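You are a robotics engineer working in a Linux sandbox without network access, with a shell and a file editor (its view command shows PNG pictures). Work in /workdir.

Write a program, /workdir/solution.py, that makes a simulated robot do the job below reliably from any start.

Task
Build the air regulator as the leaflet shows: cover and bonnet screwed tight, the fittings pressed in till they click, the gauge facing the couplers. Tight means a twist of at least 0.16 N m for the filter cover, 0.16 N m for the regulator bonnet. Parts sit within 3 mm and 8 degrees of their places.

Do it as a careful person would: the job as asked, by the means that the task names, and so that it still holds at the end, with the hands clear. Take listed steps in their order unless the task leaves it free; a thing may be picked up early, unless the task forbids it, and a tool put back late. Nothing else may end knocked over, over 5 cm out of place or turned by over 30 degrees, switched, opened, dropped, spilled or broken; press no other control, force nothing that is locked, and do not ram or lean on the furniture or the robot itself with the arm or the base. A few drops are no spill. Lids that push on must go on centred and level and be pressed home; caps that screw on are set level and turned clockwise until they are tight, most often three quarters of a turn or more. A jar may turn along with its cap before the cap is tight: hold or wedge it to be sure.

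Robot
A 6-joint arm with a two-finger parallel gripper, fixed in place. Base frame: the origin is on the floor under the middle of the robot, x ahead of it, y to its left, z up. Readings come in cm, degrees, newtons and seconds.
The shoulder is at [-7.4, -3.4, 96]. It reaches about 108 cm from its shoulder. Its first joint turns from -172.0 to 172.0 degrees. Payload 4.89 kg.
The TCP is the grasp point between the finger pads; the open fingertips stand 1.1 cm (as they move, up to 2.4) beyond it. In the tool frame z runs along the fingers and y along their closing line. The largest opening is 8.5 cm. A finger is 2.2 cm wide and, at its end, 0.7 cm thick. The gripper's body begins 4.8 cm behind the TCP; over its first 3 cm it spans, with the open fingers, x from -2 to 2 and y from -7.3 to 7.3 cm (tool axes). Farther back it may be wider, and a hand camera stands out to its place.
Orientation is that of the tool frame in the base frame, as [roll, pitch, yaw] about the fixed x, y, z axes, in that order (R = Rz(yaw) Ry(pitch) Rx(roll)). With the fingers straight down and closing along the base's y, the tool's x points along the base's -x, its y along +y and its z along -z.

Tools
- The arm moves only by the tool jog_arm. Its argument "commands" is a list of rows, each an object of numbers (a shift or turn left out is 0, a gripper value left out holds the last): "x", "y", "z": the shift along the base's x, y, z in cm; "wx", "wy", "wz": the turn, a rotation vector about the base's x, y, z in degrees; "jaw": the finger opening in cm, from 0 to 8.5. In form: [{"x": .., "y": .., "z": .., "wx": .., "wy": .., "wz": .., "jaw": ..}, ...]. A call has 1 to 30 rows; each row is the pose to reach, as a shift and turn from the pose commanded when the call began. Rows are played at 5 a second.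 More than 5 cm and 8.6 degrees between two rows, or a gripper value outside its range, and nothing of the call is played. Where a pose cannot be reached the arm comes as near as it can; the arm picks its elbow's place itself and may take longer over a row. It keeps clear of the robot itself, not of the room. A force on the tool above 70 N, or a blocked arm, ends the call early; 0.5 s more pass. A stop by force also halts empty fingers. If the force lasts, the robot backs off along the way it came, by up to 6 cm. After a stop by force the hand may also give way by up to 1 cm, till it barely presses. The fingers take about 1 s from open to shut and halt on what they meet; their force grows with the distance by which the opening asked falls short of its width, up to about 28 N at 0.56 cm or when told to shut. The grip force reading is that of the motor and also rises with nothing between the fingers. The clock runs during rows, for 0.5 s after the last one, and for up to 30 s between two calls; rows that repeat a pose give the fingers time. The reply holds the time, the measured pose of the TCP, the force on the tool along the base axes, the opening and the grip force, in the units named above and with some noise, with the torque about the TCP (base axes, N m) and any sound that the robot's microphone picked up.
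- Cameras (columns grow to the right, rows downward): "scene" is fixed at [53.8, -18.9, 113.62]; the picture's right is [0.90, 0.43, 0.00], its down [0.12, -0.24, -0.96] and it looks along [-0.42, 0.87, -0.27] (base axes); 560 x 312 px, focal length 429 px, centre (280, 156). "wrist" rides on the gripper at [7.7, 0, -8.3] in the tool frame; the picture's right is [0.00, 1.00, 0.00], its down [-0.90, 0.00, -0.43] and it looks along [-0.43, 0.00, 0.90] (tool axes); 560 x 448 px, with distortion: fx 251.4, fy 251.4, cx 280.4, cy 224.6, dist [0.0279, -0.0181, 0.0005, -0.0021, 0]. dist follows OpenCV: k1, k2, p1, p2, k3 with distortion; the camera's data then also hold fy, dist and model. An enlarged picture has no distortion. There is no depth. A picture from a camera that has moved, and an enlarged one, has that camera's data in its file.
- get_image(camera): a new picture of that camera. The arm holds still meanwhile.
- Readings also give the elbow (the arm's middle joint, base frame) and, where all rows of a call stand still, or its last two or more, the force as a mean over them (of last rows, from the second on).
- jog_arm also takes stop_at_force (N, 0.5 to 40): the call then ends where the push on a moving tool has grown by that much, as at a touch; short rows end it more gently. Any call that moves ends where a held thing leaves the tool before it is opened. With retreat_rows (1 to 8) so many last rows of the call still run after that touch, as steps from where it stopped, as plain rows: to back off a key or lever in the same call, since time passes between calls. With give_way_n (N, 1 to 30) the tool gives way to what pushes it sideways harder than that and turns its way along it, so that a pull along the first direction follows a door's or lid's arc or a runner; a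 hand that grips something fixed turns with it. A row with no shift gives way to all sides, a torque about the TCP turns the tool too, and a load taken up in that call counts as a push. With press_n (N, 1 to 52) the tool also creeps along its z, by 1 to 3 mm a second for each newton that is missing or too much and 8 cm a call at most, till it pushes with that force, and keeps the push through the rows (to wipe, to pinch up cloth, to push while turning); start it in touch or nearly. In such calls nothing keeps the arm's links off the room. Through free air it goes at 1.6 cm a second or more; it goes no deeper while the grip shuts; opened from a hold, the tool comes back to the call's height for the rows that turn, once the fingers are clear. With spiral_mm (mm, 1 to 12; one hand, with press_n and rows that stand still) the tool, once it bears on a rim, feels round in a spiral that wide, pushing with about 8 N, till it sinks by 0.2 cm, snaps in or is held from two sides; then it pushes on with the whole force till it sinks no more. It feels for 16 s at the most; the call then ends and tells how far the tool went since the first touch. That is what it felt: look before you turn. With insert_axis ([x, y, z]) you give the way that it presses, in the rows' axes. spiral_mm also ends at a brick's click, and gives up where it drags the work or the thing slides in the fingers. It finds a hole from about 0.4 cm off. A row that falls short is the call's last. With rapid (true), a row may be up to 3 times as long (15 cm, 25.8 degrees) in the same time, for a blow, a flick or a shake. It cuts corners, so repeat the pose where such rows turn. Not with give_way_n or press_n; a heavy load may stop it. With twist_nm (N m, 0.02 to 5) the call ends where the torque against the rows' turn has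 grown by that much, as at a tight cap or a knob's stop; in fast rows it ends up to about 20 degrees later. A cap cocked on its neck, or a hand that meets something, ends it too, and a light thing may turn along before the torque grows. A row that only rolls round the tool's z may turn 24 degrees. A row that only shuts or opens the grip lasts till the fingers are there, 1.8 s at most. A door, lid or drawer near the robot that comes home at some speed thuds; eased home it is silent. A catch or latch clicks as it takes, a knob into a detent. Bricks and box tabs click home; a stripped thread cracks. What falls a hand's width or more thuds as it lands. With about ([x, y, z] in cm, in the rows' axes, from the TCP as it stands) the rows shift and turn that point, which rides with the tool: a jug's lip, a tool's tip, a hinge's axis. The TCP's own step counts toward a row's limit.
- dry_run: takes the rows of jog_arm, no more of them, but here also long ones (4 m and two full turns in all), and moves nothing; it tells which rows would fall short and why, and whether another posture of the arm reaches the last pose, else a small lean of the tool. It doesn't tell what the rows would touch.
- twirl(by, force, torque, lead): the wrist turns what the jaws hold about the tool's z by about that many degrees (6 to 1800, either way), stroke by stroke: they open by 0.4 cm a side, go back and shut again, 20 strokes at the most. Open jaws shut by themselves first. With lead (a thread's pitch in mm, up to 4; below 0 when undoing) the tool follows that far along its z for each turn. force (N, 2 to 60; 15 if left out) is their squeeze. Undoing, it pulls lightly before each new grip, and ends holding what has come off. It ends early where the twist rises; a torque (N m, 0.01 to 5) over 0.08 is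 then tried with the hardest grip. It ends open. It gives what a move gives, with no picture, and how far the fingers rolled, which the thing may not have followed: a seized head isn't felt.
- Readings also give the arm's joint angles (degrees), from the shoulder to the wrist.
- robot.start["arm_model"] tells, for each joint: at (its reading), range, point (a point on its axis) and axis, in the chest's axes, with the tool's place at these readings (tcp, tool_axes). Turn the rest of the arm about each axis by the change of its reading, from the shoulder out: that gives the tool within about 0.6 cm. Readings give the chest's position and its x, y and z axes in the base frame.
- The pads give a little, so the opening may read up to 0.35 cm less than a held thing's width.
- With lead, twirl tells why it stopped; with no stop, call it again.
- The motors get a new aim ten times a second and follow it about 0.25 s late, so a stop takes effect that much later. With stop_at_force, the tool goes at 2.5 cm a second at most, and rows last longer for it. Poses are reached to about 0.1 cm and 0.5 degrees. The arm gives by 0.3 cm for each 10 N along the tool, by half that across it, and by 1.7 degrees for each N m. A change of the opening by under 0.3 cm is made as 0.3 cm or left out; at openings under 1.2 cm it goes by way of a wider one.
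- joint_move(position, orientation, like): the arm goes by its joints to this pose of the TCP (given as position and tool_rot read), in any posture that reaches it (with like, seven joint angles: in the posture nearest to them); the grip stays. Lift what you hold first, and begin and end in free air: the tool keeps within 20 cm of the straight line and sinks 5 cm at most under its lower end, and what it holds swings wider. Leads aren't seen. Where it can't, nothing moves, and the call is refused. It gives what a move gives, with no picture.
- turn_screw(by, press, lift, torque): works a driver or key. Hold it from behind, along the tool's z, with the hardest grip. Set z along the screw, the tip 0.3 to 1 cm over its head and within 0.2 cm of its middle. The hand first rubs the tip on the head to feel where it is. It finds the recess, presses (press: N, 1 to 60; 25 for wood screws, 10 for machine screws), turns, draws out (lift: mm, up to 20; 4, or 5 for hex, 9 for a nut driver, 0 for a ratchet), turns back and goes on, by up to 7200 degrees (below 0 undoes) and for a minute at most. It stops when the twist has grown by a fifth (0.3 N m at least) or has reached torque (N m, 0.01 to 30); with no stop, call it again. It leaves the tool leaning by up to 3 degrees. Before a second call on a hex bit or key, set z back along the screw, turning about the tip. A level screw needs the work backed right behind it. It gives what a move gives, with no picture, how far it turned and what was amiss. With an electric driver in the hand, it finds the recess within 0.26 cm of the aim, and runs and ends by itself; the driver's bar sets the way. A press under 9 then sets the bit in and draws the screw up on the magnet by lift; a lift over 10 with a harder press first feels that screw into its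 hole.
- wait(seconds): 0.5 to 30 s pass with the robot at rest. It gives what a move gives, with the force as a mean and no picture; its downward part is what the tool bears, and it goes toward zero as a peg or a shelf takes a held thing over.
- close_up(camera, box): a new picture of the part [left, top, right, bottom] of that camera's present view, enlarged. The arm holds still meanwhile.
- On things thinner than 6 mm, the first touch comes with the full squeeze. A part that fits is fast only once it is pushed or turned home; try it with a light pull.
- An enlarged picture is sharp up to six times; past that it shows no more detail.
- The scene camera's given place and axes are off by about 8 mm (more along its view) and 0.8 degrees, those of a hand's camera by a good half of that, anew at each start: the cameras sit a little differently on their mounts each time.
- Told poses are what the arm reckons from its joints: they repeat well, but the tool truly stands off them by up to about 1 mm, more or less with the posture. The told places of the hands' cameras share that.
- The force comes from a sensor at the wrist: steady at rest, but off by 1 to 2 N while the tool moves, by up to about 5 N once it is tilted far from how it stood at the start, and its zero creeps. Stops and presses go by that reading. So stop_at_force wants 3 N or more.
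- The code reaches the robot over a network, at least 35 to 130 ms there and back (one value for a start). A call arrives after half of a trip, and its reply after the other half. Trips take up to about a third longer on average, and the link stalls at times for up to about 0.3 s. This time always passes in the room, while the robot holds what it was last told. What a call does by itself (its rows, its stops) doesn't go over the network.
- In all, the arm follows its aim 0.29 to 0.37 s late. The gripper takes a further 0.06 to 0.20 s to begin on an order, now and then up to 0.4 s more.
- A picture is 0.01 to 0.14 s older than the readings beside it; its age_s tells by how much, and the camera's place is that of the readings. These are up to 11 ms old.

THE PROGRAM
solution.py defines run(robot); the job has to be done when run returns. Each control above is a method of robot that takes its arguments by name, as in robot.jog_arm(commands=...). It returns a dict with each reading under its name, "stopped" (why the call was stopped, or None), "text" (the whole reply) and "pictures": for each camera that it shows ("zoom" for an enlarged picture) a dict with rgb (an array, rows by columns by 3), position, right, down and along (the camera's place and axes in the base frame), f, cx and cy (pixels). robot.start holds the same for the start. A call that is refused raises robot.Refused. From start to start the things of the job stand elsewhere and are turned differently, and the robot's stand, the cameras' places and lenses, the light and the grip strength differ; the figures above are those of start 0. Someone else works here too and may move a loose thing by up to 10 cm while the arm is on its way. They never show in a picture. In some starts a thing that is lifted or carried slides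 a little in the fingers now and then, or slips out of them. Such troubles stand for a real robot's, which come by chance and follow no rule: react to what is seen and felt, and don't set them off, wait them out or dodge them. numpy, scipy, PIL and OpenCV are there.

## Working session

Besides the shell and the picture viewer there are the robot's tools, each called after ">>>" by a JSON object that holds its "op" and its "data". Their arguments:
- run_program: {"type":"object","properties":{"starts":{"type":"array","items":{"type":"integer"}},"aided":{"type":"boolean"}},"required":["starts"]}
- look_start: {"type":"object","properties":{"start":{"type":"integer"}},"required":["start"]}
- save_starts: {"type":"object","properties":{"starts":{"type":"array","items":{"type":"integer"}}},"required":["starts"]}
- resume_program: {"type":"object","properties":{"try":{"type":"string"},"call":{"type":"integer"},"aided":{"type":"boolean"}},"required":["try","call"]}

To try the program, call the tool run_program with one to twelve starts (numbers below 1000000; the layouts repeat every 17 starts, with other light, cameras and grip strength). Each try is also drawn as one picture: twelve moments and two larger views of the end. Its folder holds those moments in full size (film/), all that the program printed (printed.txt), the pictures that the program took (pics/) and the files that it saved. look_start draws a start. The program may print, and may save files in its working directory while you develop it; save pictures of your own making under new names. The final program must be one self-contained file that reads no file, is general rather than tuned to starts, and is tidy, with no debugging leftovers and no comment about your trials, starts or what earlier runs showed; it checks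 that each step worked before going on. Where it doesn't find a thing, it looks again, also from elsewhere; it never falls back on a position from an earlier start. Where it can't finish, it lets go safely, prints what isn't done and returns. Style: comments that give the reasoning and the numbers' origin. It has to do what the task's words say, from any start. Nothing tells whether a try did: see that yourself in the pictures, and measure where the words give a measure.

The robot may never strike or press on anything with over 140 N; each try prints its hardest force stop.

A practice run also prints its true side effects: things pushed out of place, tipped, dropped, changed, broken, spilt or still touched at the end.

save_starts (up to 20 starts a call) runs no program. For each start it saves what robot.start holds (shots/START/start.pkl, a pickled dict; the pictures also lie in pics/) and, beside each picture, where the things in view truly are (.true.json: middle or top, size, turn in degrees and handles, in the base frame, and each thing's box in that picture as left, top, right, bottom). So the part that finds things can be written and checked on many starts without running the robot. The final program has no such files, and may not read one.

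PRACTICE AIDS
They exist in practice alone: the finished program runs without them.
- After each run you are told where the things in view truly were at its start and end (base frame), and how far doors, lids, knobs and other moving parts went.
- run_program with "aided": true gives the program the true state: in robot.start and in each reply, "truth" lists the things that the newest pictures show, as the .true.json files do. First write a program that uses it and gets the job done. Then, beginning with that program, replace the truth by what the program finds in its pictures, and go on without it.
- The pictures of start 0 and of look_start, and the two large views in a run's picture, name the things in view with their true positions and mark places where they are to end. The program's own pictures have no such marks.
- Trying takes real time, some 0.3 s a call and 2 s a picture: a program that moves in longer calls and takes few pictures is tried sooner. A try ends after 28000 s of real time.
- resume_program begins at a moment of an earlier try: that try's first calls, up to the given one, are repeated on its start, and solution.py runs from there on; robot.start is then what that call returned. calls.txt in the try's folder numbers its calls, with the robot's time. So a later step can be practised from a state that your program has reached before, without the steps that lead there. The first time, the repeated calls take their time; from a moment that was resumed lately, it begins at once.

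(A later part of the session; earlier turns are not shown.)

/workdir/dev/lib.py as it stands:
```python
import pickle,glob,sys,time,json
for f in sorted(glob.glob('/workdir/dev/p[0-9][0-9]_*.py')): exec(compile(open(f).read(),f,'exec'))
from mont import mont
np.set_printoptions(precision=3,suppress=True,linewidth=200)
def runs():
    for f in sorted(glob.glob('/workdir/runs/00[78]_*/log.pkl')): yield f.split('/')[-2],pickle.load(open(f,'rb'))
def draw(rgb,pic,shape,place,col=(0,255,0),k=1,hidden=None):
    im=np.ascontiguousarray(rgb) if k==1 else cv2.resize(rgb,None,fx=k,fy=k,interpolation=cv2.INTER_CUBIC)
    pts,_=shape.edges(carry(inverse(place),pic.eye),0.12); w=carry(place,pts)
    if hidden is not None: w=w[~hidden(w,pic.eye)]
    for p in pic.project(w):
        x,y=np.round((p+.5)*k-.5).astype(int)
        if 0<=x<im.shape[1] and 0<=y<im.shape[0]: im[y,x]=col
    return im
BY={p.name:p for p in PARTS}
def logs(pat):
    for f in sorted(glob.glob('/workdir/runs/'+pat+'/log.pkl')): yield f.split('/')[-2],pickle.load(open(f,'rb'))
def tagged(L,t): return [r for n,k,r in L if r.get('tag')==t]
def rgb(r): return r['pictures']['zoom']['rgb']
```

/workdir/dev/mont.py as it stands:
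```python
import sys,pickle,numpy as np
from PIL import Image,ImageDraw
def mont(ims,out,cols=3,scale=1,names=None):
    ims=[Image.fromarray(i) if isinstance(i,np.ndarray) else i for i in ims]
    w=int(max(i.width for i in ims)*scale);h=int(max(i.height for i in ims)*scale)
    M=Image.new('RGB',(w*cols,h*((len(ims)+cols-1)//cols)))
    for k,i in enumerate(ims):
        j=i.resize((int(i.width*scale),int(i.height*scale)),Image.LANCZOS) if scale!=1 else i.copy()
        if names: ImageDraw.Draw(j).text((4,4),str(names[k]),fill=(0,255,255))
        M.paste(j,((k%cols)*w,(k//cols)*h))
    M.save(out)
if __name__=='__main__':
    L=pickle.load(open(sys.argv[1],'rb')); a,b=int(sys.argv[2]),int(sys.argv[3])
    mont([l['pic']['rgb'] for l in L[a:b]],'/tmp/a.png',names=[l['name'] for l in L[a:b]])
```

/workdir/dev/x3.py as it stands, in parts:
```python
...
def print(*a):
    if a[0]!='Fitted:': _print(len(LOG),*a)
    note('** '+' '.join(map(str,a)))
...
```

>>> {"op": "run_program", "data": {"starts": [17,18,20,21,22,23,24,25], "aided": true}}

```text
start 17: the program ran to its end; ended at 916 s after 422 calls; force stops 0; side effects: none; picture: runs/016_start17/film.png
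truly, at the start (base frame, cm): filter element middle [35.2, 72.1, 76.0], turned 110.0 degrees; valve plunger middle [32.9, 65.3, 76.5], turned 16.0 degrees; coil spring middle [41.6, 71.1, 75.5], turned -76.0 degrees; hose nipple middle [9.4, 70.8, 74.9], turned -164.0 degrees; red coupler middle [13.7, 76.9, 75.1], turned 119.0 degrees; yellow coupler middle [-0.3, 71.5, 75.1], turned 148.0 degrees; blue coupler middle [5.5, 58.8, 75.1], turned 26.0 degrees; safety valve middle [26.1, 73.7, 74.9], turned -106.0 degrees; pressure gauge middle [21.1, 48.5, 75.1], turned -109.0 degrees; filter cover middle [22.7, 87.4, 76.1], turned 0.0 degrees; regulator bonnet middle [47.1, 54.2, 75.9], turned -6.0 degrees; wooden stand middle [36.4, 47.0, 75.1], turned -45.0 degrees; regulator block middle [21.9, 64.3, 75.9], turned -45.0 degrees
truly, at the end (base frame, cm): hose nipple middle [9.4, 70.8, 74.9], turned -164.0 degrees; red coupler middle [13.7, 76.9, 75.1], turned 119.0 degrees; yellow coupler middle [-0.3, 71.5, 75.1], turned 148.0 degrees; blue coupler middle [5.5, 58.8, 75.1], turned 26.0 degrees; safety valve middle [22.3, 58.0, 77.7], turned 18.0 degrees; pressure gauge middle [28.5, 60.8, 78.9], turned -45.0 degrees; filter cover middle [18.6, 70.7, 79.5], turned -2.0 degrees; regulator bonnet middle [23.6, 65.7, 80.0], turned -17.0 degrees; wooden stand middle [36.4, 47.0, 75.1], turned -45.0 degrees
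226 Trouble: the safety valve is not in its port
254 Trouble: the safety valve was not found
282 Trouble: the safety valve was not found
310 Trouble: the safety valve was not found
338 Trouble: the safety valve was not found
366 Trouble: the safety valve was not found
394 Trouble: the safety valve was not found
422 Trouble: the safety valve was not found
422 Stopped: the safety valve was not found
422 Not done: safety valve, hose nipple, blue coupler, yellow coupler, red coupler
cpu 154 calls 422

start 18: the program ran to its end; ended at 1103 s after 534 calls; force stops 0; side effects: none; picture: runs/016_start18/film.png
truly, at the start (base frame, cm): filter element middle [44.8, 53.5, 76.0], turned 35.0 degrees; valve plunger middle [79.0, 7.5, 76.5], turned 119.0 degrees; coil spring middle [51.8, 4.2, 75.5], turned -79.0 degrees; hose nipple middle [64.3, 58.7, 74.9], turned -84.0 degrees; red coupler middle [74.1, 44.8, 75.1], turned 136.0 degrees; yellow coupler middle [71.1, 28.3, 75.1], turned -60.0 degrees; blue coupler middle [69.8, -4.6, 75.1], turned -92.0 degrees; safety valve middle [48.1, 10.8, 74.9], turned 153.0 degrees; pressure gauge middle [76.5, 17.3, 75.1], turned 111.0 degrees; filter cover middle [75.4, 36.5, 76.1], turned -116.0 degrees; regulator bonnet middle [45.7, -3.3, 75.9], turned 130.0 degrees; wooden stand middle [59.0, 47.5, 75.1], turned -90.0 degrees
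truly, at the end (base frame, cm): hose nipple middle [57.9, 33.2, 77.9], turned 130.0 degrees; red coupler middle [57.9, 29.1, 78.0], turned 176.0 degrees; yellow coupler middle [57.9, 25.0, 78.0], turned 163.0 degrees; blue coupler middle [57.9, 20.9, 78.0], turned 124.0 degrees; safety valve middle [57.9, 16.8, 78.3], turned -145.0 degrees; pressure gauge middle [63.1, 17.8, 78.9], turned -90.0 degrees; filter cover middle [63.1, 31.8, 79.5], turned 124.0 degrees; regulator bonnet middle [63.1, 24.8, 80.0], turned -113.0 degrees; wooden stand middle [59.0, 2.5, 75.1], turned -90.0 degrees; regulator block middle [61.0, 25.0, 75.9], turned -90.0 degrees; leaflet middle [96.1, 21.0, 87.3], turned -95.0 degrees; wooden stand middle [59.0, 47.5, 75.1], turned -90.0 degrees
220 Trouble: the safety valve is not in its port
247 Trouble: the safety valve is not in its port
272 Trouble: the safety valve is not in its port
299 Trouble: the safety valve is not in its port
325 Trouble: the safety valve is not in its port
351 Trouble: the safety valve is not in its port
377 Trouble: the safety valve is not in its port
534 The regulator is built.
cpu 126 calls 534

start 20: the program ran to its end; ended at 883 s after 405 calls; force stops 0; side effects: none; picture: runs/016_start20/film.png
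truly, at the start (base frame, cm): filter element middle [28.1, 97.2, 76.0], turned -69.0 degrees; valve plunger middle [36.6, 45.0, 76.5], turned -98.0 degrees; coil spring middle [37.8, 77.4, 75.5], turned 7.0 degrees; hose nipple middle [10.7, 66.1, 74.9], turned 21.0 degrees; red coupler middle [20.3, 89.1, 75.1], turned -117.0 degrees; yellow coupler middle [42.7, 63.6, 75.1], turned -116.0 degrees; blue coupler middle [49.6, 66.1, 75.1], turned 88.0 degrees; safety valve middle [66.5, 50.5, 74.9], turned -24.0 degrees; pressure gauge middle [53.6, 48.1, 75.1], turned 90.0 degrees; filter cover middle [29.5, 78.7, 76.1], turned 49.0 degrees; regulator bonnet middle [47.2, 56.3, 75.9], turned -20.0 degrees; wooden stand middle [43.5, 47.0, 75.1], turned -45.0 degrees; cylinder liner middle [75.7, 22.6, 76.5], turned -45.0 degrees
truly, at the end (base frame, cm): hose nipple middle [10.7, 66.1, 74.9], turned 21.0 degrees; red coupler middle [20.3, 89.1, 75.1], turned -117.0 degrees; yellow coupler middle [42.7, 63.6, 75.1], turned -116.0 degrees; blue coupler middle [49.6, 66.1, 75.1], turned 88.0 degrees; safety valve middle [28.9, 57.9, 77.7], turned -101.0 degrees; pressure gauge middle [35.3, 60.3, 78.9], turned -47.0 degrees; filter cover middle [25.7, 70.5, 79.5], turned 151.0 degrees; regulator bonnet middle [30.5, 65.4, 80.0], turned -20.0 degrees; wooden stand middle [43.5, 47.0, 75.1], turned -45.0 degrees; cylinder liner middle [75.7, 22.6, 76.5], turned -45.0 degrees
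209 Trouble: the safety valve is not in its port
237 Trouble: the safety valve was not found
265 Trouble: the safety valve was not found
293 Trouble: the safety valve was not found
321 Trouble: the safety valve was not found
349 Trouble: the safety valve was not found
377 Trouble: the safety valve was not found
405 Trouble: the safety valve was not found
405 Stopped: the safety valve was not found
405 Not done: safety valve, hose nipple, blue coupler, yellow coupler, red coupler
cpu 136 calls 405

start 21: the program ran to its end; ended at 898 s after 379 calls; force stops 0; side effects: none; picture: runs/016_start21/film.png
truly, at the start (base frame, cm): filter element middle [13.2, 95.1, 76.0], turned 8.0 degrees; valve plunger middle [28.6, 43.6, 76.5], turned 22.0 degrees; coil spring middle [50.7, 37.0, 75.5], turned -111.0 degrees; hose nipple middle [22.8, 90.6, 74.9], turned 29.0 degrees; red coupler middle [35.4, 80.5, 75.1], turned -172.0 degrees; yellow coupler middle [18.5, 84.2, 75.1], turned -137.0 degrees; blue coupler middle [48.5, 63.0, 75.1], turned -72.0 degrees; safety valve middle [38.3, 69.9, 74.9], turned 128.0 degrees; pressure gauge middle [41.7, 28.4, 75.1], turned 171.0 degrees; filter cover middle [6.1, 68.5, 76.1], turned 141.0 degrees; regulator bonnet middle [25.5, 34.7, 75.9], turned -50.0 degrees
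truly, at the end (base frame, cm): hose nipple middle [20.9, 68.0, 77.9], turned 152.0 degrees; red coupler middle [23.8, 65.1, 78.0], turned 167.0 degrees; yellow coupler middle [26.8, 62.2, 78.0], turned 177.0 degrees; blue coupler middle [29.7, 59.3, 78.0], turned -149.0 degrees; safety valve middle [32.6, 56.5, 78.3], turned -34.0 degrees; pressure gauge middle [35.5, 60.8, 78.9], turned -45.0 degrees; filter cover middle [25.6, 70.7, 79.5], turned 137.0 degrees; regulator bonnet middle [30.6, 65.8, 80.0], turned -92.0 degrees; regulator block middle [28.9, 64.4, 75.9], turned -45.0 degrees; wooden stand middle [43.5, 47.0, 75.1], turned -45.0 degrees; leaflet middle [50.0, 89.7, 87.3], turned -40.0 degrees; wooden stand middle [11.7, 78.8, 75.1], turned -45.0 degrees
32 Trouble: the filter element is no longer where it was
379 The regulator is built.
cpu 109 calls 379

start 22: the program ran to its end; ended at 822 s after 373 calls; force stops 0; side effects: none; picture: runs/016_start22/film.png
truly, at the start (base frame, cm): filter element middle [37.8, 42.7, 76.0], turned 30.0 degrees; valve plunger middle [40.1, 64.9, 76.5], turned 163.0 degrees; coil spring middle [60.8, 25.7, 75.5], turned -32.0 degrees; hose nipple middle [40.1, 84.2, 75.0], turned -38.0 degrees; red coupler middle [8.2, 72.5, 75.1], turned 89.0 degrees; yellow coupler middle [27.5, 48.3, 75.1], turned -101.0 degrees; blue coupler middle [59.0, 44.2, 75.1], turned -35.0 degrees; safety valve middle [42.6, 35.4, 74.9], turned -173.0 degrees; pressure gauge middle [57.9, 53.1, 75.1], turned -140.0 degrees; filter cover middle [32.0, 75.3, 76.1], turned 50.0 degrees; regulator bonnet middle [50.0, 63.9, 75.9], turned 141.0 degrees; wooden stand middle [54.1, 36.4, 75.1], turned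 -45.0 degrees; regulator block middle [39.6, 53.7, 75.9], turned -45.0 degrees
truly, at the end (base frame, cm): hose nipple middle [31.6, 57.4, 77.9], turned -37.0 degrees; red coupler middle [34.5, 54.5, 78.0], turned 165.0 degrees; yellow coupler middle [37.4, 51.6, 78.0], turned -176.0 degrees; blue coupler middle [40.3, 48.7, 78.0], turned 63.0 degrees; safety valve middle [43.2, 45.8, 78.3], turned -54.0 degrees; pressure gauge middle [46.2, 50.1, 78.9], turned -46.0 degrees; filter cover middle [36.3, 60.1, 79.5], turned 141.0 degrees; regulator bonnet middle [41.2, 55.1, 80.0], turned -51.0 degrees; wooden stand middle [54.1, 36.4, 75.1], turned -45.0 degrees; regulator block middle [39.6, 53.8, 75.9], turned -45.0 degrees; leaflet middle [58.2, 82.0, 87.3], turned -52.0 degrees; wooden stand middle [22.3, 68.2, 75.1], turned -45.0 degrees
268 Trouble: the fingers missed the blue coupler
313 Trouble: the yellow coupler slipped out of the fingers
373 The regulator is built.
cpu 87 calls 373

start 23: the program ran to its end; ended at 815 s after 342 calls; force stops 0; side effects: none; picture: runs/016_start23/film.png
truly, at the start (base frame, cm): filter element middle [35.5, 72.8, 76.0], turned -152.0 degrees; valve plunger middle [25.6, 54.9, 76.5], turned -56.0 degrees; coil spring middle [39.3, 67.6, 75.5], turned 95.0 degrees; hose nipple middle [24.3, 78.9, 74.9], turned 15.0 degrees; red coupler middle [26.3, 62.5, 75.1], turned -45.0 degrees; yellow coupler middle [13.3, 54.0, 75.1], turned 73.0 degrees; blue coupler middle [66.8, 46.6, 75.1], turned 106.0 degrees; safety valve middle [58.3, 53.8, 74.9], turned 139.0 degrees; pressure gauge middle [66.2, 27.3, 75.1], turned 144.0 degrees; filter cover middle [20.4, 48.9, 76.1], turned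 -49.0 degrees; regulator bonnet middle [49.4, 25.7, 75.9], turned 80.0 degrees; wooden stand middle [54.1, 36.4, 75.1], turned -45.0 degrees; cylinder liner middle [86.3, 12.0, 76.5], turned -45.0 degrees
truly, at the end (base frame, cm): hose nipple middle [31.7, 57.6, 77.9], turned 163.0 degrees; red coupler middle [34.6, 54.6, 78.0], turned 176.0 degrees; yellow coupler middle [37.5, 51.7, 78.0], turned -167.0 degrees; blue coupler middle [40.3, 48.8, 78.0], turned 170.0 degrees; safety valve middle [43.2, 45.8, 78.3], turned -42.0 degrees; pressure gauge middle [46.2, 50.2, 78.9], turned -46.0 degrees; filter cover middle [36.4, 60.2, 79.5], turned -177.0 degrees; regulator bonnet middle [41.3, 55.2, 80.0], turned -49.0 degrees; wooden stand middle [54.1, 36.4, 75.1], turned -45.0 degrees; regulator block middle [39.7, 53.9, 75.9], turned -46.0 degrees; leaflet middle [64.5, 76.6, 87.3], turned -43.0 degrees; wooden stand middle [21.3, 70.8, 75.1], turned -50.0 degrees
342 The regulator is built.
cpu 82 calls 342

start 24: the program ran to its end; ended at 615 s after 243 calls; force stops 0; side effects: none; picture: runs/016_start24/film.png
truly, at the start (base frame, cm): filter element middle [75.8, 27.8, 76.0], turned -136.0 degrees; valve plunger middle [46.4, 36.3, 76.5], turned -175.0 degrees; coil spring middle [64.1, 25.1, 75.5], turned 5.0 degrees; hose nipple middle [69.0, 34.0, 74.9], turned -162.0 degrees; red coupler middle [75.7, 47.9, 75.1], turned -163.0 degrees; yellow coupler middle [64.5, 40.1, 75.1], turned -117.0 degrees; blue coupler middle [69.2, 16.4, 75.1], turned -5.0 degrees; safety valve middle [44.0, 19.8, 74.9], turned 144.0 degrees; pressure gauge middle [64.4, 5.7, 75.1], turned -123.0 degrees; filter cover middle [73.5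, 41.1, 76.1], turned -42.0 degrees; regulator bonnet middle [74.1, 8.9, 75.9], turned 7.0 degrees; wooden stand middle [54.0, 47.5, 75.1], turned -90.0 degrees
truly, at the end (base frame, cm): hose nipple middle [69.0, 34.0, 74.9], turned -162.0 degrees; red coupler middle [75.7, 47.9, 75.1], turned -163.0 degrees; yellow coupler middle [64.5, 40.1, 75.1], turned -117.0 degrees; blue coupler middle [69.2, 16.4, 75.1], turned -5.0 degrees; safety valve middle [54.9, 11.9, 74.9], turned -89.0 degrees; pressure gauge middle [58.1, 17.9, 78.9], turned -90.0 degrees; filter cover middle [58.1, 31.9, 79.5], turned 83.0 degrees; regulator bonnet middle [58.1, 24.9, 80.0], turned -18.0 degrees; wooden stand middle [54.0, 2.5, 75.1], turned -90.0 degrees; regulator block middle [56.0, 25.1, 75.9], turned -90.0 degrees; leaflet middle [91.5, 22.7, 87.3], turned -93.0 degrees; cylinder liner middle [59.5, -37.5, 76.5], turned -90.0 degrees
211 Trouble: the safety valve is not in its port
219 Trouble: the safety valve cannot be taken where it lies
223 Trouble: the safety valve cannot be taken where it lies
227 Trouble: the safety valve cannot be taken where it lies
231 Trouble: the safety valve cannot be taken where it lies
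235 Trouble: the safety valve cannot be taken where it lies
239 Trouble: the safety valve cannot be taken where it lies
243 Trouble: the safety valve cannot be taken where it lies
243 Stopped: the safety valve cannot be taken where it lies
243 Not done: safety valve, hose nipple, blue coupler, yellow coupler, red coupler
cpu 92 calls 243

start 25: the program ran to its end; ended at 1008 s after 413 calls; force stops 0; side effects: none; picture: runs/016_start25/film.png
truly, at the start (base frame, cm): filter element middle [20.7, 75.7, 76.0], turned -17.0 degrees; valve plunger middle [26.2, 68.4, 76.5], turned -56.0 degrees; coil spring middle [57.4, 38.7, 75.5], turned -168.0 degrees; hose nipple middle [26.8, 75.4, 74.9], turned -130.0 degrees; red coupler middle [37.6, 63.8, 75.1], turned -50.0 degrees; yellow coupler middle [37.2, 77.3, 75.1], turned 80.0 degrees; blue coupler middle [32.3, 41.2, 75.1], turned -93.0 degrees; safety valve middle [49.9, 48.3, 74.9], turned -48.0 degrees; pressure gauge middle [22.6, 47.7, 75.1], turned 65.0 degrees; filter cover middle [0.0, 63.1, 76.1], turned 42.0 degrees; regulator bonnet middle [57.7, 50.0, 75.9], turned -160.0 degrees; wooden stand middle [47.0, 36.4, 75.1], turned -45.0 degrees; regulator block middle [32.5, 53.7, 75.9], turned -45.0 degrees
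truly, at the end (base frame, cm): hose nipple middle [24.5, 57.4, 77.9], turned -89.0 degrees; red coupler middle [27.4, 54.5, 78.0], turned 175.0 degrees; yellow coupler middle [30.3, 51.6, 78.0], turned -170.0 degrees; blue coupler middle [33.1, 48.7, 78.0], turned 178.0 degrees; safety valve middle [36.1, 45.8, 78.3], turned -42.0 degrees; pressure gauge middle [39.0, 50.1, 78.9], turned -45.0 degrees; filter cover middle [29.2, 60.1, 79.5], turned 133.0 degrees; regulator bonnet middle [34.1, 55.1, 80.0], turned -27.0 degrees; wooden stand middle [47.0, 36.4, 75.1], turned -45.0 degrees; regulator block middle [32.5, 53.8, 75.9], turned -45.0 degrees; leaflet middle [54.3, 82.6, 87.3], turned -46.0 degrees; wooden stand middle [15.2, 68.2, 75.1], turned -45.0 degrees
32 Trouble: the filter element is no longer where it was
47 Trouble: the filter element slipped out of the fingers
273 Trouble: the hose nipple slipped out of the fingers
413 The regulator is built.
cpu 144 calls 413
```

```bash
cd /workdir; for s in 17 18 20 24; do echo == $s; awk '/Fitted: pressure/{f=1;next} f{print; n++} n>=11{exit}' runs/016_start$s/notes.txt | cut -c1-210; done
```

```text
== 17
192   522 plan part=safety valve picks=36 score=-inf lean=None bite=None place=@[27.04, 76.59, 75.21] z[-0.29, -0.96, -0.06]
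192   522 detour score=2.78 width=1.60 lean=10
194   529 hover part=safety valve score=0.86 distance=0.06 angle=0.02 place=@[27.03, 76.64, 75.21] z[-0.29, -0.96, -0.06] TRUE [26.1, 73.7, 74.9] yaw -106.0 tilt 94 err [0.09, 0.17, 0.13]
197   535 closed gap=1.60 width=1.60 force=[0.9, 0.0, -0.5]
207   550 plan part=safety valve picks=135 score=2.69 lean=-20 bite=1.85 place=@[37.57, 73.71, 75.22] z[-0.18, -0.98, -0.06]
209   553 hover part=safety valve score=0.90 distance=0.03 angle=0.03 place=@[37.54, 73.72, 75.22] z[-0.18, -0.98, -0.06] TRUE [37.0, 70.8, 74.9] yaw -25.0 tilt 94 err [0.01, 0.08, 0.13]
212   560 closed gap=1.56 width=1.60 force=[-0.4, 0.1, 0.7]
215   566 block q=0.61 shift=[-0.2, 0.07, 0.0] turn=0.19
216   566 grip part=safety valve q=0.94 n=119 TRUE [25.6, 56.3, 83.9] yaw 143.0 tilt 0
216   566 slid tip=[-0.02, 0.0, 0.02] angle=0.06
218   571 lowered part=safety valve stopped=stopped in row 16: the force on the tool changed by as much as was ask height=-0.39 force=[-0.6, 0.4, -0.1]
== 18
195   512 plan part=safety valve picks=183 score=2.69 lean=-20 bite=1.85 place=@[47.56, 7.99, 75.09] z[0.18, 0.98, -0.06]
197   518 hover part=safety valve score=0.79 distance=0.01 angle=0.03 place=@[47.56, 7.99, 75.09] z[0.18, 0.98, -0.06] TRUE [48.1, 10.8, 74.9] yaw 153.0 tilt 94 err [-0.03, 0.04, 0.01]
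200   524 closed gap=1.55 width=1.60 force=[-0.6, 0.6, -1.0]
203   529 block q=0.42 shift=[0.19, -0.13, 0.0] turn=0.14
207   536 block q=0.70 shift=[-0.02, 0.01, 0.0] turn=0.13
209   541 block q=0.45 shift=[-0.07, 0.05, 0.0] turn=0.18
210   541 grip part=safety valve q=0.91 n=111 TRUE [57.9, 16.8, 83.8] yaw 98.0 tilt 0
210   541 slid tip=[0.01, -0.0, 0.01] angle=0.23
212   546 lowered part=safety valve stopped=stopped in row 15: the force on the tool changed by as much as was ask height=-0.25 force=[-0.4, 1.1, -4.0]
213   548 firmer stopped=None height=-0.48 force=[-0.2, 2.5, 2.7]
220   559 block q=0.80 shift=[0.09, -0.07, 0.0] turn=0.27
== 20
190   520 plan part=safety valve picks=164 score=2.69 lean=-20 bite=1.85 place=@[63.92, 51.66, 75.14] z[0.91, -0.42, -0.06]
192   526 hover part=safety valve score=0.84 distance=0.09 angle=0.16 place=@[63.83, 51.67, 75.14] z[0.91, -0.42, -0.06] TRUE [66.5, 50.5, 74.9] yaw -24.0 tilt 94 err [-0.04, -0.04, 0.06]
195   533 closed gap=1.60 width=1.60 force=[-0.4, 1.1, -1.3]
198   538 block q=0.50 shift=[-0.23, -0.04, 0.0] turn=0.93
199   538 grip part=safety valve q=0.92 n=120 TRUE [32.2, 56.2, 83.8] yaw 153.0 tilt 0
199   538 slid tip=[-0.01, 0.0, 0.01] angle=0.04
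201   543 lowered part=safety valve stopped=stopped in row 17: the force on the tool changed by as much as was ask height=-0.43 force=[-0.2, -2.9, 0.6]
202   545 firmer stopped=None height=-0.56 force=[0.2, -2.2, 6.8]
209   556 block q=0.63 shift=[0.22, 0.03, 0.0] turn=1.00
209   556 measure part=safety valve q=0.13 score=0.27 off=[-0.27, -0.48, -0.51] tilt=1.96 yaw=109.76 TRUE [28.9, 57.9, 77.7] yaw -101.0 tilt 94
209   556 ** Trouble: the safety valve is not in its port 
== 24
193   526 plan part=safety valve picks=151 score=2.69 lean=-20 bite=1.85 place=@[46.4, 21.51, 75.14] z[-0.8, -0.59, -0.06]
195   530 hover part=safety valve score=0.90 distance=0.06 angle=0.00 place=@[46.34, 21.52, 75.14] z[-0.8, -0.59, -0.06] TRUE [44.0, 19.8, 74.9] yaw 144.0 tilt 94 err [0.01, 0.0, 0.05]
198   536 closed gap=1.56 width=1.60 force=[-0.9, -1.1, 0.8]
201   542 block q=0.90 shift=[0.01, -0.09, 0.0] turn=0.38
202   542 grip part=safety valve q=0.90 n=117 TRUE [53.0, 16.9, 83.9] yaw -99.0 tilt 0
202   542 slid tip=[-0.02, -0.0, 0.02] angle=0.01
204   547 lowered part=safety valve stopped=stopped in row 17: the force on the tool changed by as much as was ask height=-0.43 force=[-0.6, 0.0, 0.2]
205   549 firmer stopped=None height=-0.61 force=[-1.9, -0.1, 8.9]
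211   560 block q=0.81 shift=[-0.03, 0.09, 0.0] turn=0.36
211   560 measure part=safety valve q=0.05 score=0.19 off=[-0.15, -0.35, -0.4] tilt=1.95 yaw=-109.69 TRUE [54.9, 11.9, 74.9] yaw -89.0 tilt 94
211   560 ** Trouble: the safety valve is not in its port 
```

```bash
cd /workdir; grep -h -A1 "lowered" runs/016_*/notes.txt | grep -E "lowered|firmer|spiral" | sed -E 's/stopped=stopped in row ([0-9]+)[^=]*height/S\1 height/; s/part=//' | awk '{$1="";$2="";print}' | grep -v "stopped=None" | grep -v "cover\|bonnet" | cut -c1-100 | head -60
```

```text
  lowered pressure gauge S15 height=-0.14 force=[-0.1, -0.3, -0.4]
  lowered safety valve S16 height=-0.39 force=[-0.6, 0.4, -0.1]
  lowered filter element S13 height=0.79 force=[-0.1, -0.4, -0.1]
  lowered valve plunger S12 height=0.87 force=[-0.5, 1.0, -0.4]
  firmer S7 height=0.84 force=[-1.4, 2.4, 0.4]
  lowered safety valve S15 height=-0.25 force=[-0.4, 1.1, -4.0]
  lowered safety valve S16 height=-0.20 force=[1.8, 0.3, -1.3]
  lowered safety valve S17 height=-0.45 force=[1.2, 1.2, -2.6]
  lowered safety valve S19 height=-0.28 force=[0.5, 0.5, -3.5]
  lowered safety valve S17 height=-0.40 force=[0.6, -0.1, -3.5]
  lowered safety valve S17 height=-0.35 force=[2.2, 1.3, -3.5]
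  lowered safety valve S17 height=-0.36 force=[1.0, 0.8, -3.4]
  lowered safety valve S16 height=-0.24 force=[0.4, 1.4, -4.3]
  lowered hose nipple S17 height=-0.43 force=[0.5, 0.9, -4.2]
  lowered blue coupler S18 height=-0.27 force=[0.4, 1.1, -3.8]
  lowered red coupler S18 height=-0.27 force=[1.7, 0.1, -2.4]
  lowered valve plunger S13 height=0.76 force=[1.1, 1.1, -0.9]
  lowered safety valve S17 height=-0.43 force=[-0.2, -2.9, 0.6]
  lowered valve plunger S12 height=0.85 force=[0.9, -1.0, 0.1]
  lowered safety valve S17 height=-0.36 force=[0.7, 0.7, 2.9]
  lowered red coupler S16 height=-0.28 force=[-0.9, -1.3, -1.0]
  lowered valve plunger S13 height=0.76 force=[-1.1, 0.5, -1.8]
  lowered pressure gauge S16 height=-0.28 force=[1.2, 0.4, -2.1]
  lowered safety valve S16 height=-0.30 force=[0.5, 0.3, -1.7]
  lowered pressure gauge S15 height=0.01 force=[0.5, -1.0, -1.8]
  lowered safety valve S16 height=-0.30 force=[1.7, -3.1, -0.6]
  lowered safety valve S17 height=-0.43 force=[-0.6, 0.0, 0.2]
  lowered filter element S15 height=0.70 force=[0.3, 3.5, -1.1]
  lowered safety valve S16 height=-0.21 force=[-3.0, -3.4, -1.5]
  lowered hose nipple S16 height=-0.39 force=[2.2, 4.2, -0.7]
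  firmer S5 height=-0.35 force=[2.3, 3.9, -0.1]
  lowered blue coupler S17 height=-0.24 force=[0.5, 3.1, -1.3]
  lowered yellow coupler S17 height=-0.12 force=[0.8, 3.1, -2.0]
  lowered red coupler S15 height=-0.23 force=[0.3, 1.2, -0.6]
```

```bash
cd /workdir; grep -E "safety|firmer|spiral" runs/016_start18/notes.txt | grep -E "lowered|firmer|measure|grip" | sed -E 's/stopped=stopped in row ([0-9]+)[^=]*height/S\1 height/; s/part=safety valve//' | cut -c1-170 | head -34; for s in 21 22 23 25; do grep -A6 "grip part=safety" runs/016_start$s/notes.txt | grep -E "lowered|firmer|measure"| sed -E 's/stopped=stopped in row ([0-9]+)[^=]*height/S\1 height/; s/part=safety valve//' | cut -c1-170;done; ls runs/016_start24/pics | sed -n 90,125p | tr '\n' ' '
```

```text
 44    79 firmer stopped=None height=0.20 force=[-0.1, 0.0, -0.2]
 98   258 firmer S7 height=0.84 force=[-1.4, 2.4, 0.4]
210   541 grip  q=0.91 n=111 TRUE [57.9, 16.8, 83.8] yaw 98.0 tilt 0
212   546 lowered  S15 height=-0.25 force=[-0.4, 1.1, -4.0]
213   548 firmer stopped=None height=-0.48 force=[-0.2, 2.5, 2.7]
220   559 measure  q=0.06 score=0.18 off=[-0.07, -0.31, -0.26] tilt=2.35 yaw=110.02 TRUE [43.8, 28.1, 74.9] yaw 112.0 tilt 94
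237   583 grip  q=0.89 n=186 TRUE [57.8, 16.8, 84.5] yaw 41.0 tilt 0
239   588 lowered  S16 height=-0.20 force=[1.8, 0.3, -1.3]
240   590 firmer stopped=None height=-0.46 force=[1.5, -0.5, 5.0]
247   599 measure  q=0.05 score=0.19 off=[0.0, 0.02, 0.16] tilt=4.03 yaw=169.59 TRUE [51.1, 24.6, 74.9] yaw 26.0 tilt 94
264   626 grip  q=0.91 n=118 TRUE [57.8, 16.9, 83.8] yaw 111.0 tilt 0
266   631 lowered  S17 height=-0.45 force=[1.2, 1.2, -2.6]
272   641 measure  q=0.05 score=0.18 off=[-0.61, 0.03, -1.06] tilt=0.34 yaw=129.65 TRUE [50.8, 22.3, 74.9] yaw -109.0 tilt 94
289   665 grip  q=0.76 n=212 TRUE [57.8, 16.7, 85.4] yaw -85.0 tilt 0
291   671 lowered  S19 height=-0.28 force=[0.5, 0.5, -3.5]
292   673 firmer stopped=None height=-0.55 force=[-0.4, 0.5, 3.5]
299   683 measure  q=0.06 score=0.18 off=[-0.16, -0.47, -0.57] tilt=1.72 yaw=120.15 TRUE [46.6, 21.4, 74.9] yaw -165.0 tilt 94
316   708 grip  q=0.91 n=119 TRUE [57.8, 16.8, 83.9] yaw -67.0 tilt 1
318   714 lowered  S17 height=-0.40 force=[0.6, -0.1, -3.5]
319   715 firmer stopped=None height=-0.62 force=[1.3, -0.1, 1.4]
325   725 measure  q=0.07 score=0.19 off=[-0.07, -0.45, -0.62] tilt=0.53 yaw=130.25 TRUE [51.4, 24.2, 74.9] yaw -156.0 tilt 94
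342   750 grip  q=0.91 n=115 TRUE [57.9, 16.9, 83.8] yaw -112.0 tilt 1
344   755 lowered  S17 height=-0.35 force=[2.2, 1.3, -3.5]
345   757 firmer stopped=None height=-0.56 force=[4.4, 3.0, 2.6]
351   767 measure  q=0.06 score=0.18 off=[-0.15, -0.48, -0.81] tilt=1.83 yaw=130.09 TRUE [51.5, 24.2, 74.9] yaw -149.0 tilt 94
368   793 grip  q=0.91 n=114 TRUE [57.8, 16.9, 83.8] yaw -126.0 tilt 1
370   798 lowered  S17 height=-0.36 force=[1.0, 0.8, -3.4]
371   800 firmer stopped=None height=-0.54 force=[4.2, -2.0, 2.1]
377   811 measure  q=0.04 score=0.18 off=[-0.15, -0.35, -0.31] tilt=2.54 yaw=129.71 TRUE [51.1, 22.9, 74.9] yaw -131.0 tilt 94
394   836 grip  q=0.79 n=183 TRUE [57.7, 16.8, 84.5] yaw -147.0 tilt 1
396   841 lowered  S16 height=-0.24 force=[0.4, 1.4, -4.3]
397   843 firmer stopped=None height=-0.50 force=[1.0, -0.7, 3.4]
404   853 measure  q=0.52 score=0.66 off=[-0.06, -0.01, -0.23] tilt=0.08 yaw=120.00 TRUE [57.9, 16.8, 79.4] yaw -145.0 tilt 1
424   891 firmer stopped=None height=-0.76 force=[2.4, -1.4, -3.0]
217   568 lowered  S17 height=-0.36 force=[0.7, 0.7, 2.9]
218   570 firmer stopped=None height=-0.73 force=[2.1, 1.6, 6.7]
224   580 measure  q=0.73 score=0.79 off=[-0.03, -0.01, -0.76] tilt=0.27 yaw=-90.27 TRUE [32.6, 56.4, 78.9] yaw -34.0 tilt 0
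203   530 lowered  S16 height=-0.30 force=[0.5, 0.3, -1.7]
204   532 firmer stopped=None height=-0.70 force=[0.0, 2.5, 1.2]
210   543 measure  q=0.65 score=0.74 off=[-0.04, -0.02, -0.76] tilt=0.37 yaw=-109.72 TRUE [43.2, 45.8, 79.0] yaw -54.0 tilt 0
207   561 lowered  S16 height=-0.30 force=[1.7, -3.1, -0.6]
208   562 firmer stopped=None height=-0.58 force=[1.8, -2.1, 6.7]
214   574 measure  q=0.56 score=0.68 off=[-0.04, 0.04, -0.18] tilt=0.63 yaw=-80.06 TRUE [43.2, 45.8, 79.4] yaw -42.0 tilt 1
251   695 lowered  S16 height=-0.21 force=[-3.0, -3.4, -1.5]
252   697 firmer stopped=None height=-0.73 force=[-4.1, -1.5, 2.1]
258   707 measure  q=0.52 score=0.66 off=[-0.04, 0.08, -0.68] tilt=1.30 yaw=-90.05 TRUE [36.1, 45.7, 79.0] yaw -42.0 tilt 1
132_zoom.png 137_zoom.json 137_zoom.png 139_zoom.json 139_zoom.png 140_zoom.json 140_zoom.png 147_zoom.json 147_zoom.png 149_zoom.json 149_zoom.png 151_zoom.json 151_zoom.png 153_zoom.json 153_zoom.png 155_zoom.json 155_zoom.png 160_zoom.json 160_zoom.png 162_zoom.json 162_zoom.png 163_zoom.json 163_zoom.png 171_zoom.json 171_zoom.png 173_zoom.json 173_zoom.png 184_zoom.json 184_zoom.png 186_zoom.json 186_zoom.png 188_zoom.json 188_zoom.png 190_zoom.json 190_zoom.png 192_zoom.json 
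```

```bash
cd /workdir; python - <<'E'
import pickle
L=pickle.load(open('runs/016_start24/log2.pkl','rb'))['log']
for i in range(202,208):
    n,k,r=L[i]; c=k.get('commands',[]); print(i+1,n,{a:b for a,b in k.items() if a!='commands'},len(c),c[-1] if c else '');print('   ',' | '.join(x for x in r['text'].split('\n') if not x.startswith(('chest','elbow','joints allow')))[:600])
E
```

```text
203 jog_arm {} 1 {'x': -0.0525, 'y': -0.0582, 'z': 0.0, 'wx': 0.1781, 'wy': 0.2054, 'wz': -0.2425}
    time: 543.3 | position: [52.18, 14.94, 85.5] | tool_rot: [-179.4, -73.6, 68.8] | wrist_force: [-0.5, -0.5, -0.7] | wrist_torque: [-0.07, -0.08, 0.0] | finger_gap: 1.56 | grip_force: 37.3 | joint angles: [-30.4, 23.2, 0.0, 140.7, 133.8, 19.1, 58.6]
204 jog_arm {'stop_at_force': 4} 17 {'x': 0.0, 'y': 0.0, 'z': -4.8797, 'wx': 0.0, 'wy': 0.0, 'wz': 0.0}
    time: 547.3 | position: [52.2, 14.99, 81.0] | tool_rot: [-179.2, -73.6, 68.6] | wrist_force: [-0.6, 0.0, 0.2] | wrist_torque: [-0.05, -0.08, 0.05] | finger_gap: 1.56 | grip_force: 37.1 | joint angles: [-30.4, 32.7, 0.0, 140.5, 143.1, 19.0, 58.7] | stopped in row 17: the force on the tool changed by as much as was asked; the commanded pose now lies on the row's line, as far along as the tool got
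205 jog_arm {'stop_at_force': 10} 4 {'x': -0.0004, 'y': -0.0304, 'z': -0.3675, 'wx': -0.0706, 'wy': -0.2148, 'wz': 0.1678}
    time: 548.8 | position: [52.19, 14.98, 80.82] | tool_rot: [179.3, -73.8, 70.5] | wrist_force: [-1.9, -0.1, 8.9] | wrist_torque: [-0.09, 0.02, 0.06] | finger_gap: 1.56 | grip_force: 37.0 | joint angles: [-30.4, 33.0, 0.0, 140.1, 141.8, 19.0, 57.0]
206 jog_arm {} 3 {'x': 0.0, 'y': 0.0, 'z': 0.0, 'wx': 0.0, 'wy': 0.0, 'wz': 0.0, 'jaw': 2.3}
    time: 551.1 | position: [52.18, 14.98, 80.87] | tool_rot: [179.2, -73.9, 70.6] | wrist_force: [-0.1, 0.0, 1.1] | mean force: [0.0, 0.0, 1.09] | wrist_torque: [-0.22, 0.01, 0.06] | finger_gap: 2.29 | grip_force: 0.1 | joint angles: [-30.4, 32.8, 0.0, 140.2, 141.5, 19.0, 56.9]
207 jog_arm {} 5 {'x': 0.0, 'y': 0.0, 'z': 4.1262, 'wx': 0.0, 'wy': 0.0, 'wz': 0.0}
    time: 552.9 | position: [52.18, 14.95, 84.75] | tool_rot: [179.3, -73.9, 70.5] | wrist_force: [-0.2, 0.6, -0.8] | wrist_torque: [-0.02, -0.14, 0.01] | finger_gap: 2.29 | grip_force: 0.1 | joint angles: [-30.5, 24.7, 0.0, 140.4, 133.7, 19.0, 56.8]
208 jog_arm {} 22 {'x': 1.649, 'y': 8.9027, 'z': 13.2123, 'wx': -70.1994, 'wy': -78.0546, 'wz': 105.4566, 'jaw': 8.5}
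    time: 558.0 | position: [53.89, 23.81, 97.99] | tool_rot: [-179.8, 12.0, -153.5] | wrist_force: [-0.4, -0.3, -0.7] | mean force: [-0.44, -0.73, -0.88] | wrist_torque: [0.04, -0.13, 0.01] | finger_gap: 8.53 | grip_force: 0.1 | joint angles: [10.5, 3.2, 0.0, 115.4, 130.1, 86.9, -15.7]
```

```bash
cd /workdir; cat > solution.py <<'E'
import numpy as np
def run(robot):
    p0=np.array(robot.start['position']); f0=np.array(robot.wait(seconds=0.6)['mean force'])
    robot.jog_arm(commands=[dict(z=-3.9)]*2)
    def step(tag,**k):
        r=robot.jog_arm(commands=[k]*4); print(tag,np.round(np.array(r['position'])-p0,2),np.round(np.array(r['mean force'])-f0,1),r.get('heard') or '')
    for i in range(8): step('down',z=-0.1)
    step('up',z=0.2)
    for ax in 'xy':
        for d in (0.07,0.07,-0.21,-0.07,0.14): step(ax+str(d),**{ax:d})
    for i in range(9): step('down',z=-0.1)
    robot.close_up(camera='wrist',box=[200,150,360,330])
E
```

```text
(no output)
```

>>> {"op": "resume_program", "data": {"try": "016_start24", "call": 203, "aided": true}}

```text
start 24: the program ran to its end; ended at 588 s after 31 calls; force stops 0; side effects: air safety is still touched; picture: runs/017_start24/film.png
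truly, at the start (base frame, cm): filter element middle [75.8, 27.8, 76.0], turned -136.0 degrees; valve plunger middle [46.4, 36.3, 76.5], turned -175.0 degrees; coil spring middle [64.1, 25.1, 75.5], turned 5.0 degrees; hose nipple middle [69.0, 34.0, 74.9], turned -162.0 degrees; red coupler middle [75.7, 47.9, 75.1], turned -163.0 degrees; yellow coupler middle [64.5, 40.1, 75.1], turned -117.0 degrees; blue coupler middle [69.2, 16.4, 75.1], turned -5.0 degrees; safety valve middle [44.0, 19.8, 74.9], turned 144.0 degrees; pressure gauge middle [64.4, 5.7, 75.1], turned -123.0 degrees; filter cover middle [73.5, 41.1, 76.1], turned -42.0 degrees; regulator bonnet middle [74.1, 8.9, 75.9], turned 7.0 degrees; wooden stand middle [54.0, 47.5, 75.1], turned -90.0 degrees
truly, at the end (base frame, cm): hose nipple middle [69.0, 34.0, 74.9], turned -162.0 degrees; red coupler middle [75.7, 47.9, 75.1], turned -163.0 degrees; blue coupler middle [69.2, 16.4, 75.1], turned -5.0 degrees; safety valve middle [52.9, 16.8, 78.8], turned -100.0 degrees; pressure gauge middle [58.1, 17.9, 78.9], turned -90.0 degrees; filter cover middle [58.1, 31.9, 79.5], turned 83.0 degrees; regulator bonnet middle [58.1, 24.9, 80.0], turned -18.0 degrees; regulator block middle [56.0, 25.1, 75.9], turned -90.0 degrees; wooden stand middle [54.0, 2.5, 75.1], turned -90.0 degrees; wooden stand middle [54.0, 47.5, 75.1], turned -90.0 degrees; leaflet middle [91.5, 22.7, 87.3], turned -93.0 degrees
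down [ 0.05  0.01 -4.  ] [0.2 0.3 1.3] 
down [ 0.05  0.   -4.11] [ 0.  -0.1  0.9] 
down [ 0.05  0.01 -4.21] [ 0.3 -0.2  1.1] 
down [ 0.05  0.01 -4.33] [-0.1 -0.1  0.9] 
down [ 0.03  0.   -4.43] [-0.7  0.   1.6] 
down [ 0.03  0.   -4.49] [-0.5  0.2  3.1] 
down [ 0.02  0.   -4.53] [-0.2  0.2  4.4] 
down [ 0.02  0.01 -4.6 ] [-0.3 -0.   6.3] 
up [ 0.02  0.01 -4.5 ] [0.4 0.1 2.2] 
x0.07 [ 0.04  0.   -4.5 ] [-1.9  0.8  2.4] 
x0.07 [ 0.07  0.01 -4.49] [-4.2 -0.8  3. ] 
x-0.21 [-0.01  0.   -4.47] [2.5 1.1 2.6] 
x-0.07 [-0.01  0.   -4.47] [2.9 1.  2.8] 
x0.14 [ 0.01  0.01 -4.47] [1.6 0.6 2.1] 
y0.07 [ 0.01  0.01 -4.47] [1.4 0.6 2. ] 
y0.07 [ 0.03  0.03 -4.45] [-1.  -1.2  1.7] 
y-0.21 [ 0.03 -0.02 -4.45] [-0.6  2.5  2.5] 
y-0.07 [ 0.03 -0.02 -4.45] [-0.7  2.6  2.5] 
y0.14 [ 0.02  0.   -4.45] [-0.2  1.   2.1] 
down [ 0.02  0.   -4.53] [-0.2  0.3  4.4] 
down [ 0.01 -0.03 -4.61] [-0.6  0.1  6.4] 
down [ 0.01 -0.03 -4.66] [-0.8  0.1  7.8] 
down [ 0.03  0.   -4.69] [-1.   0.1  8.9] 
down [ 0.04  0.   -4.93] [-0.7  0.4  4.5] 
down [ 0.02 -0.02 -4.97] [-1.3 -0.   7.4] 
down [ 0.02 -0.02 -5.  ] [-1.5  0.   8.9] 
down [ 0.03 -0.02 -5.07] [-2.  -0.1 11.7] 
down [ 0.03 -0.03 -5.11] [-2.2 -0.  13.6]
```

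```bash
cd /workdir; f(){ sed -E 's/stopped=stopped in row ([0-9]+)[^=]*height/S\1 height/; s/part=//' | cut -c1-150; }; for s in 18 20 21 22 23 24 25 17; do echo == $s; grep -A3 "lowered part=valve plunger stopped=s" runs/016_start$s/notes.txt | f; done; echo; grep -A3 "S5\|firmer stopped=stopped" runs/016_start25/notes.txt | f; echo; grep -h "block q" runs/016_*/notes.txt | awk '{print substr($4,3)}' | sort -n | awk '{a[NR]=$1} END{print NR,a[1],a[2],a[3],a[5],a[10],a[20],a[int(NR/2)]}'; grep -h "measure" runs/016_*/notes.txt | grep -v "tilt 94" | sed -E 's/.*part=([a-z]+ [a-z]+) q=([0-9.]+) score=([0-9.]+).*/\3 \1/' | sort -n | head -12 | tr '\n' ';'; echo; grep -h "hover" runs/016_*/notes.txt |  sed -E 's/.*part=([a-z]+ [a-z]+) score=([-0-9.]+) distance=([0-9.]+) angle=([0-9.]+).*/\2 \1 \3 \4/' | sort -n | head -8 | tr '\n' ';'; echo; grep -h " grip \|slid" runs/016_*/notes.txt | grep -v "q=0.[89]\|q=1\|angle=0\.[0-4]" | f
```

```text
== 18
 97   256 lowered valve plunger S12 height=0.87 force=[-0.5, 1.0, -0.4]
 98   258 firmer S7 height=0.84 force=[-1.4, 2.4, 0.4]
 99   262 spiral height=-1.60 force=[-0.2, 0.0, 0.7] text=stopped in row 2: it sank and bears again, or is held from two sides; 
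105   270 block q=0.65 shift=[0.0, -0.0, 0.0] turn=0.09
== 20
 94   258 lowered valve plunger S13 height=0.76 force=[1.1, 1.1, -0.9]
 95   263 firmer stopped=None height=-1.22 force=[2.6, 4.4, 1.6]
101   271 block q=0.57 shift=[0.03, -0.02, 0.0] turn=0.16
101   271 measure valve plunger q=0.59 score=0.75 off=[-0.02, -0.04, -1.81] tilt=0.51 yaw=150.33 TRUE [30.5, 65.4, 77.7] yaw -83.0 tilt 0
== 21
109   286 lowered valve plunger S12 height=0.85 force=[0.9, -1.0, 0.1]
110   291 firmer stopped=None height=-1.36 force=[-0.1, -0.8, -0.3]
117   300 block q=0.66 shift=[-0.01, 0.01, 0.0] turn=0.02
117   300 measure valve plunger q=0.65 score=0.79 off=[-0.06, -0.01, -1.75] tilt=0.23 yaw=149.90 TRUE [30.6, 65.7, 77.7] yaw 39.0 tilt 0
== 22
 94   250 lowered valve plunger S13 height=0.76 force=[-1.1, 0.5, -1.8]
 95   255 firmer stopped=None height=-1.41 force=[2.2, 2.1, -0.3]
102   262 block q=0.63 shift=[0.03, -0.05, 0.0] turn=0.14
102   262 measure valve plunger q=0.65 score=0.79 off=[-0.05, -0.05, -1.76] tilt=1.16 yaw=129.86 TRUE [41.2, 55.1, 77.7] yaw 155.0 tilt 0
== 23
== 24
== 25
== 17

299   779 firmer S5 height=-0.35 force=[2.3, 3.9, -0.1]
300   782 spiral height=-1.45 force=[1.6, 3.8, 0.7] text=stopped in row 2: it sank and bears again, or is held from two sides; 
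306   793 block q=0.81 shift=[0.1, -0.06, 0.0] turn=0.80
306   793 measure hose nipple q=0.54 score=0.71 off=[-0.0, -0.05, -1.3] tilt=0.42 yaw=119.94 TRUE [24.5, 57.4, 78.0] yaw -89.0 tilt 0

204 0.33 0.42 0.43 0.46 0.51 0.57 0.67
0.57 blue coupler;0.58 red coupler;0.59 blue coupler;0.59 red coupler;0.61 blue coupler;0.62 blue coupler;0.62 red coupler;0.62 yellow coupler;0.63 blue coupler;0.63 red coupler;0.63 yellow coupler;0.65 red coupler;
0.00 filter element 0.07 0.00;0.03 filter element 0.02 0.00;0.63 hose nipple 0.05 0.06;0.64 filter element 0.09 0.00;0.65 hose nipple 0.06 0.03;0.66 hose nipple 0.02 0.07;0.69 hose nipple 0.07 0.51;0.70 filter element 0.05 0.00;
118   293 slid tip=[-0.03, 0.0, 0.01] angle=0.70
139   333 slid tip=[-0.04, 0.0, 0.06] angle=0.61
289   665 grip safety valve q=0.76 n=212 TRUE [57.8, 16.7, 85.4] yaw -85.0 tilt 0
394   836 grip safety valve q=0.79 n=183 TRUE [57.7, 16.8, 84.5] yaw -147.0 tilt 1
489  1024 slid tip=[-0.03, 0.0, 0.05] angle=0.65
114   290 slid tip=[-0.05, 0.0, 0.08] angle=0.64
135   332 slid tip=[0.02, -0.0, -0.1] angle=1.82
215   562 grip safety valve q=0.00 n=None TRUE [32.5, 56.5, 83.8] yaw -33.0 tilt 1
215   562 grip anew score=0.83
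322   779 slid tip=[0.0, 0.0, -0.02] angle=0.64
166   487 grip pressure gauge q=0.79 n=204 TRUE [46.1, 50.2, 84.2] yaw -66.0 tilt 0
166   487 slid tip=[-0.03, 0.0, -0.01] angle=3.32
169   489 grip pressure gauge q=0.76 n=204 TRUE [46.1, 50.2, 84.3] yaw -66.0 tilt 3
 79   187 slid tip=[-0.0, 0.0, 0.0] angle=0.54
102   230 slid tip=[-0.22, 0.0, 0.14] angle=1.18
154   413 slid tip=[-0.06, 0.0, -0.15] angle=3.16
210   613 grip pressure gauge q=0.79 n=294 TRUE [38.9, 50.2, 84.6] yaw 165.0 tilt 1
249   690 slid tip=[0.04, -0.0, -0.11] angle=0.52
341   868 grip blue coupler q=0.79 n=184 TRUE [33.1, 48.5, 84.5] yaw 176.0 tilt 0
341   868 slid tip=[0.04, 0.0, -0.08] angle=1.84
368   922 grip yellow coupler q=0.74 n=187 TRUE [30.3, 51.7, 84.5] yaw -175.0 tilt 1
368   922 slid tip=[0.05, -0.0, -0.1] angle=1.49
```

```bash
cd /workdir; grep -l "angle=3.32" runs/016_*/notes.txt; sed -n '/plan part=pressure/,/Fitted: pressure/p' runs/016_start23/notes.txt | sed -E 's/stopped=stopped in row ([0-9]+)[^=]*height/S\1 height/; s/part=//' | cut -c1-150; grep -B2 -A3 "angle=3.16" runs/016_start25/notes.txt | cut -c1-150; rm -f /tmp/a.png; cd dev; python - <<'E'
from lib import *
L=pickle.load(open('../runs/016_start23/log2.pkl','rb'))['log']
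ims=[(i+1,rgb(r)) for i,(n,k,r) in enumerate(L) if n=='close_up' and 160<=i+1<=169]
print([i for i,_ in ims])
cv2.imwrite('/tmp/a.png',np.hstack([ims[j][1] for j in (0,2,4)])[...,::-1])
E
```

```text
runs/016_start23/notes.txt
157   468 plan pressure gauge picks=524 score=3.00 lean=45 bite=1.94 place=@[64.25, 24.59, 75.12] z[0.58, 0.81, 0.0]
159   474 hover pressure gauge score=0.86 distance=0.07 angle=0.10 place=@[64.33, 24.59, 75.12] z[0.58, 0.81, 0.0] TRUE [66.2, 27.3, 75.1] yaw 144.0 t
162   481 closed gap=4.22 width=4.20 force=[0.5, 0.0, -0.1]
165   487 block q=0.64 shift=[0.08, 0.08, 0.0] turn=0.11
166   487 grip pressure gauge q=0.79 n=204 TRUE [46.1, 50.2, 84.2] yaw -66.0 tilt 0
166   487 slid tip=[-0.03, 0.0, -0.01] angle=3.32
168   489 block q=0.65 shift=[-0.01, 0.01, 0.0] turn=0.00
169   489 grip pressure gauge q=0.76 n=204 TRUE [46.1, 50.2, 84.3] yaw -66.0 tilt 3
169   489 slid tip=[-0.01, 0.0, 0.0] angle=0.27
171   494 lowered pressure gauge S15 height=0.01 force=[0.5, -1.0, -1.8]
172   497 firmer stopped=None height=-0.77 force=[0.3, -1.5, -1.8]
178   507 block q=0.61 shift=[-0.1, -0.09, 0.0] turn=0.45
178   507 measure pressure gauge q=0.59 score=0.69 off=[-0.04, -0.01, -1.3] tilt=0.71 yaw=-19.15 TRUE [46.2, 50.2, 79.0] yaw -66.0 tilt 0
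181   516 closed gap=2.20 width=2.20 force=[-0.2, -0.3, 1.9]
182   518 turned stopped=None torque=[0.04, -0.07, 0.02]
183   521 HEARD sound=snap
183   521 pushed pressure gauge stopped=stopped in row 12: the force on the tool changed by as much as was ask heard=snap force=[-0.6, 0.1, 2.0] heigh
189   530 block q=0.69 shift=[0.01, 0.01, 0.0] turn=0.06
189   530 measure pressure gauge q=0.62 score=0.74 off=[0.0, -0.05, -1.47] tilt=1.63 yaw=1.82 TRUE [46.2, 50.2, 78.9] yaw -46.0 tilt 0
189   530 ** Fitted: pressure gauge 
153   413 block q=0.69 shift=[0.06, 0.06, 0.0] turn=0.06
154   413 grip part=coil spring q=0.81 n=38 TRUE [34.0, 55.1, 83.7] yaw -143.0 tilt 1
154   413 slid tip=[-0.06, 0.0, -0.15] angle=3.16
156   415 block q=0.70 shift=[0.03, 0.0, 0.0] turn=0.01
157   415 grip part=coil spring q=0.80 n=38 TRUE [34.2, 55.2, 83.5] yaw -143.0 tilt 3
157   415 slid tip=[-0.02, 0.0, 0.02] angle=0.03
[163, 165, 166, 168, 169]
```

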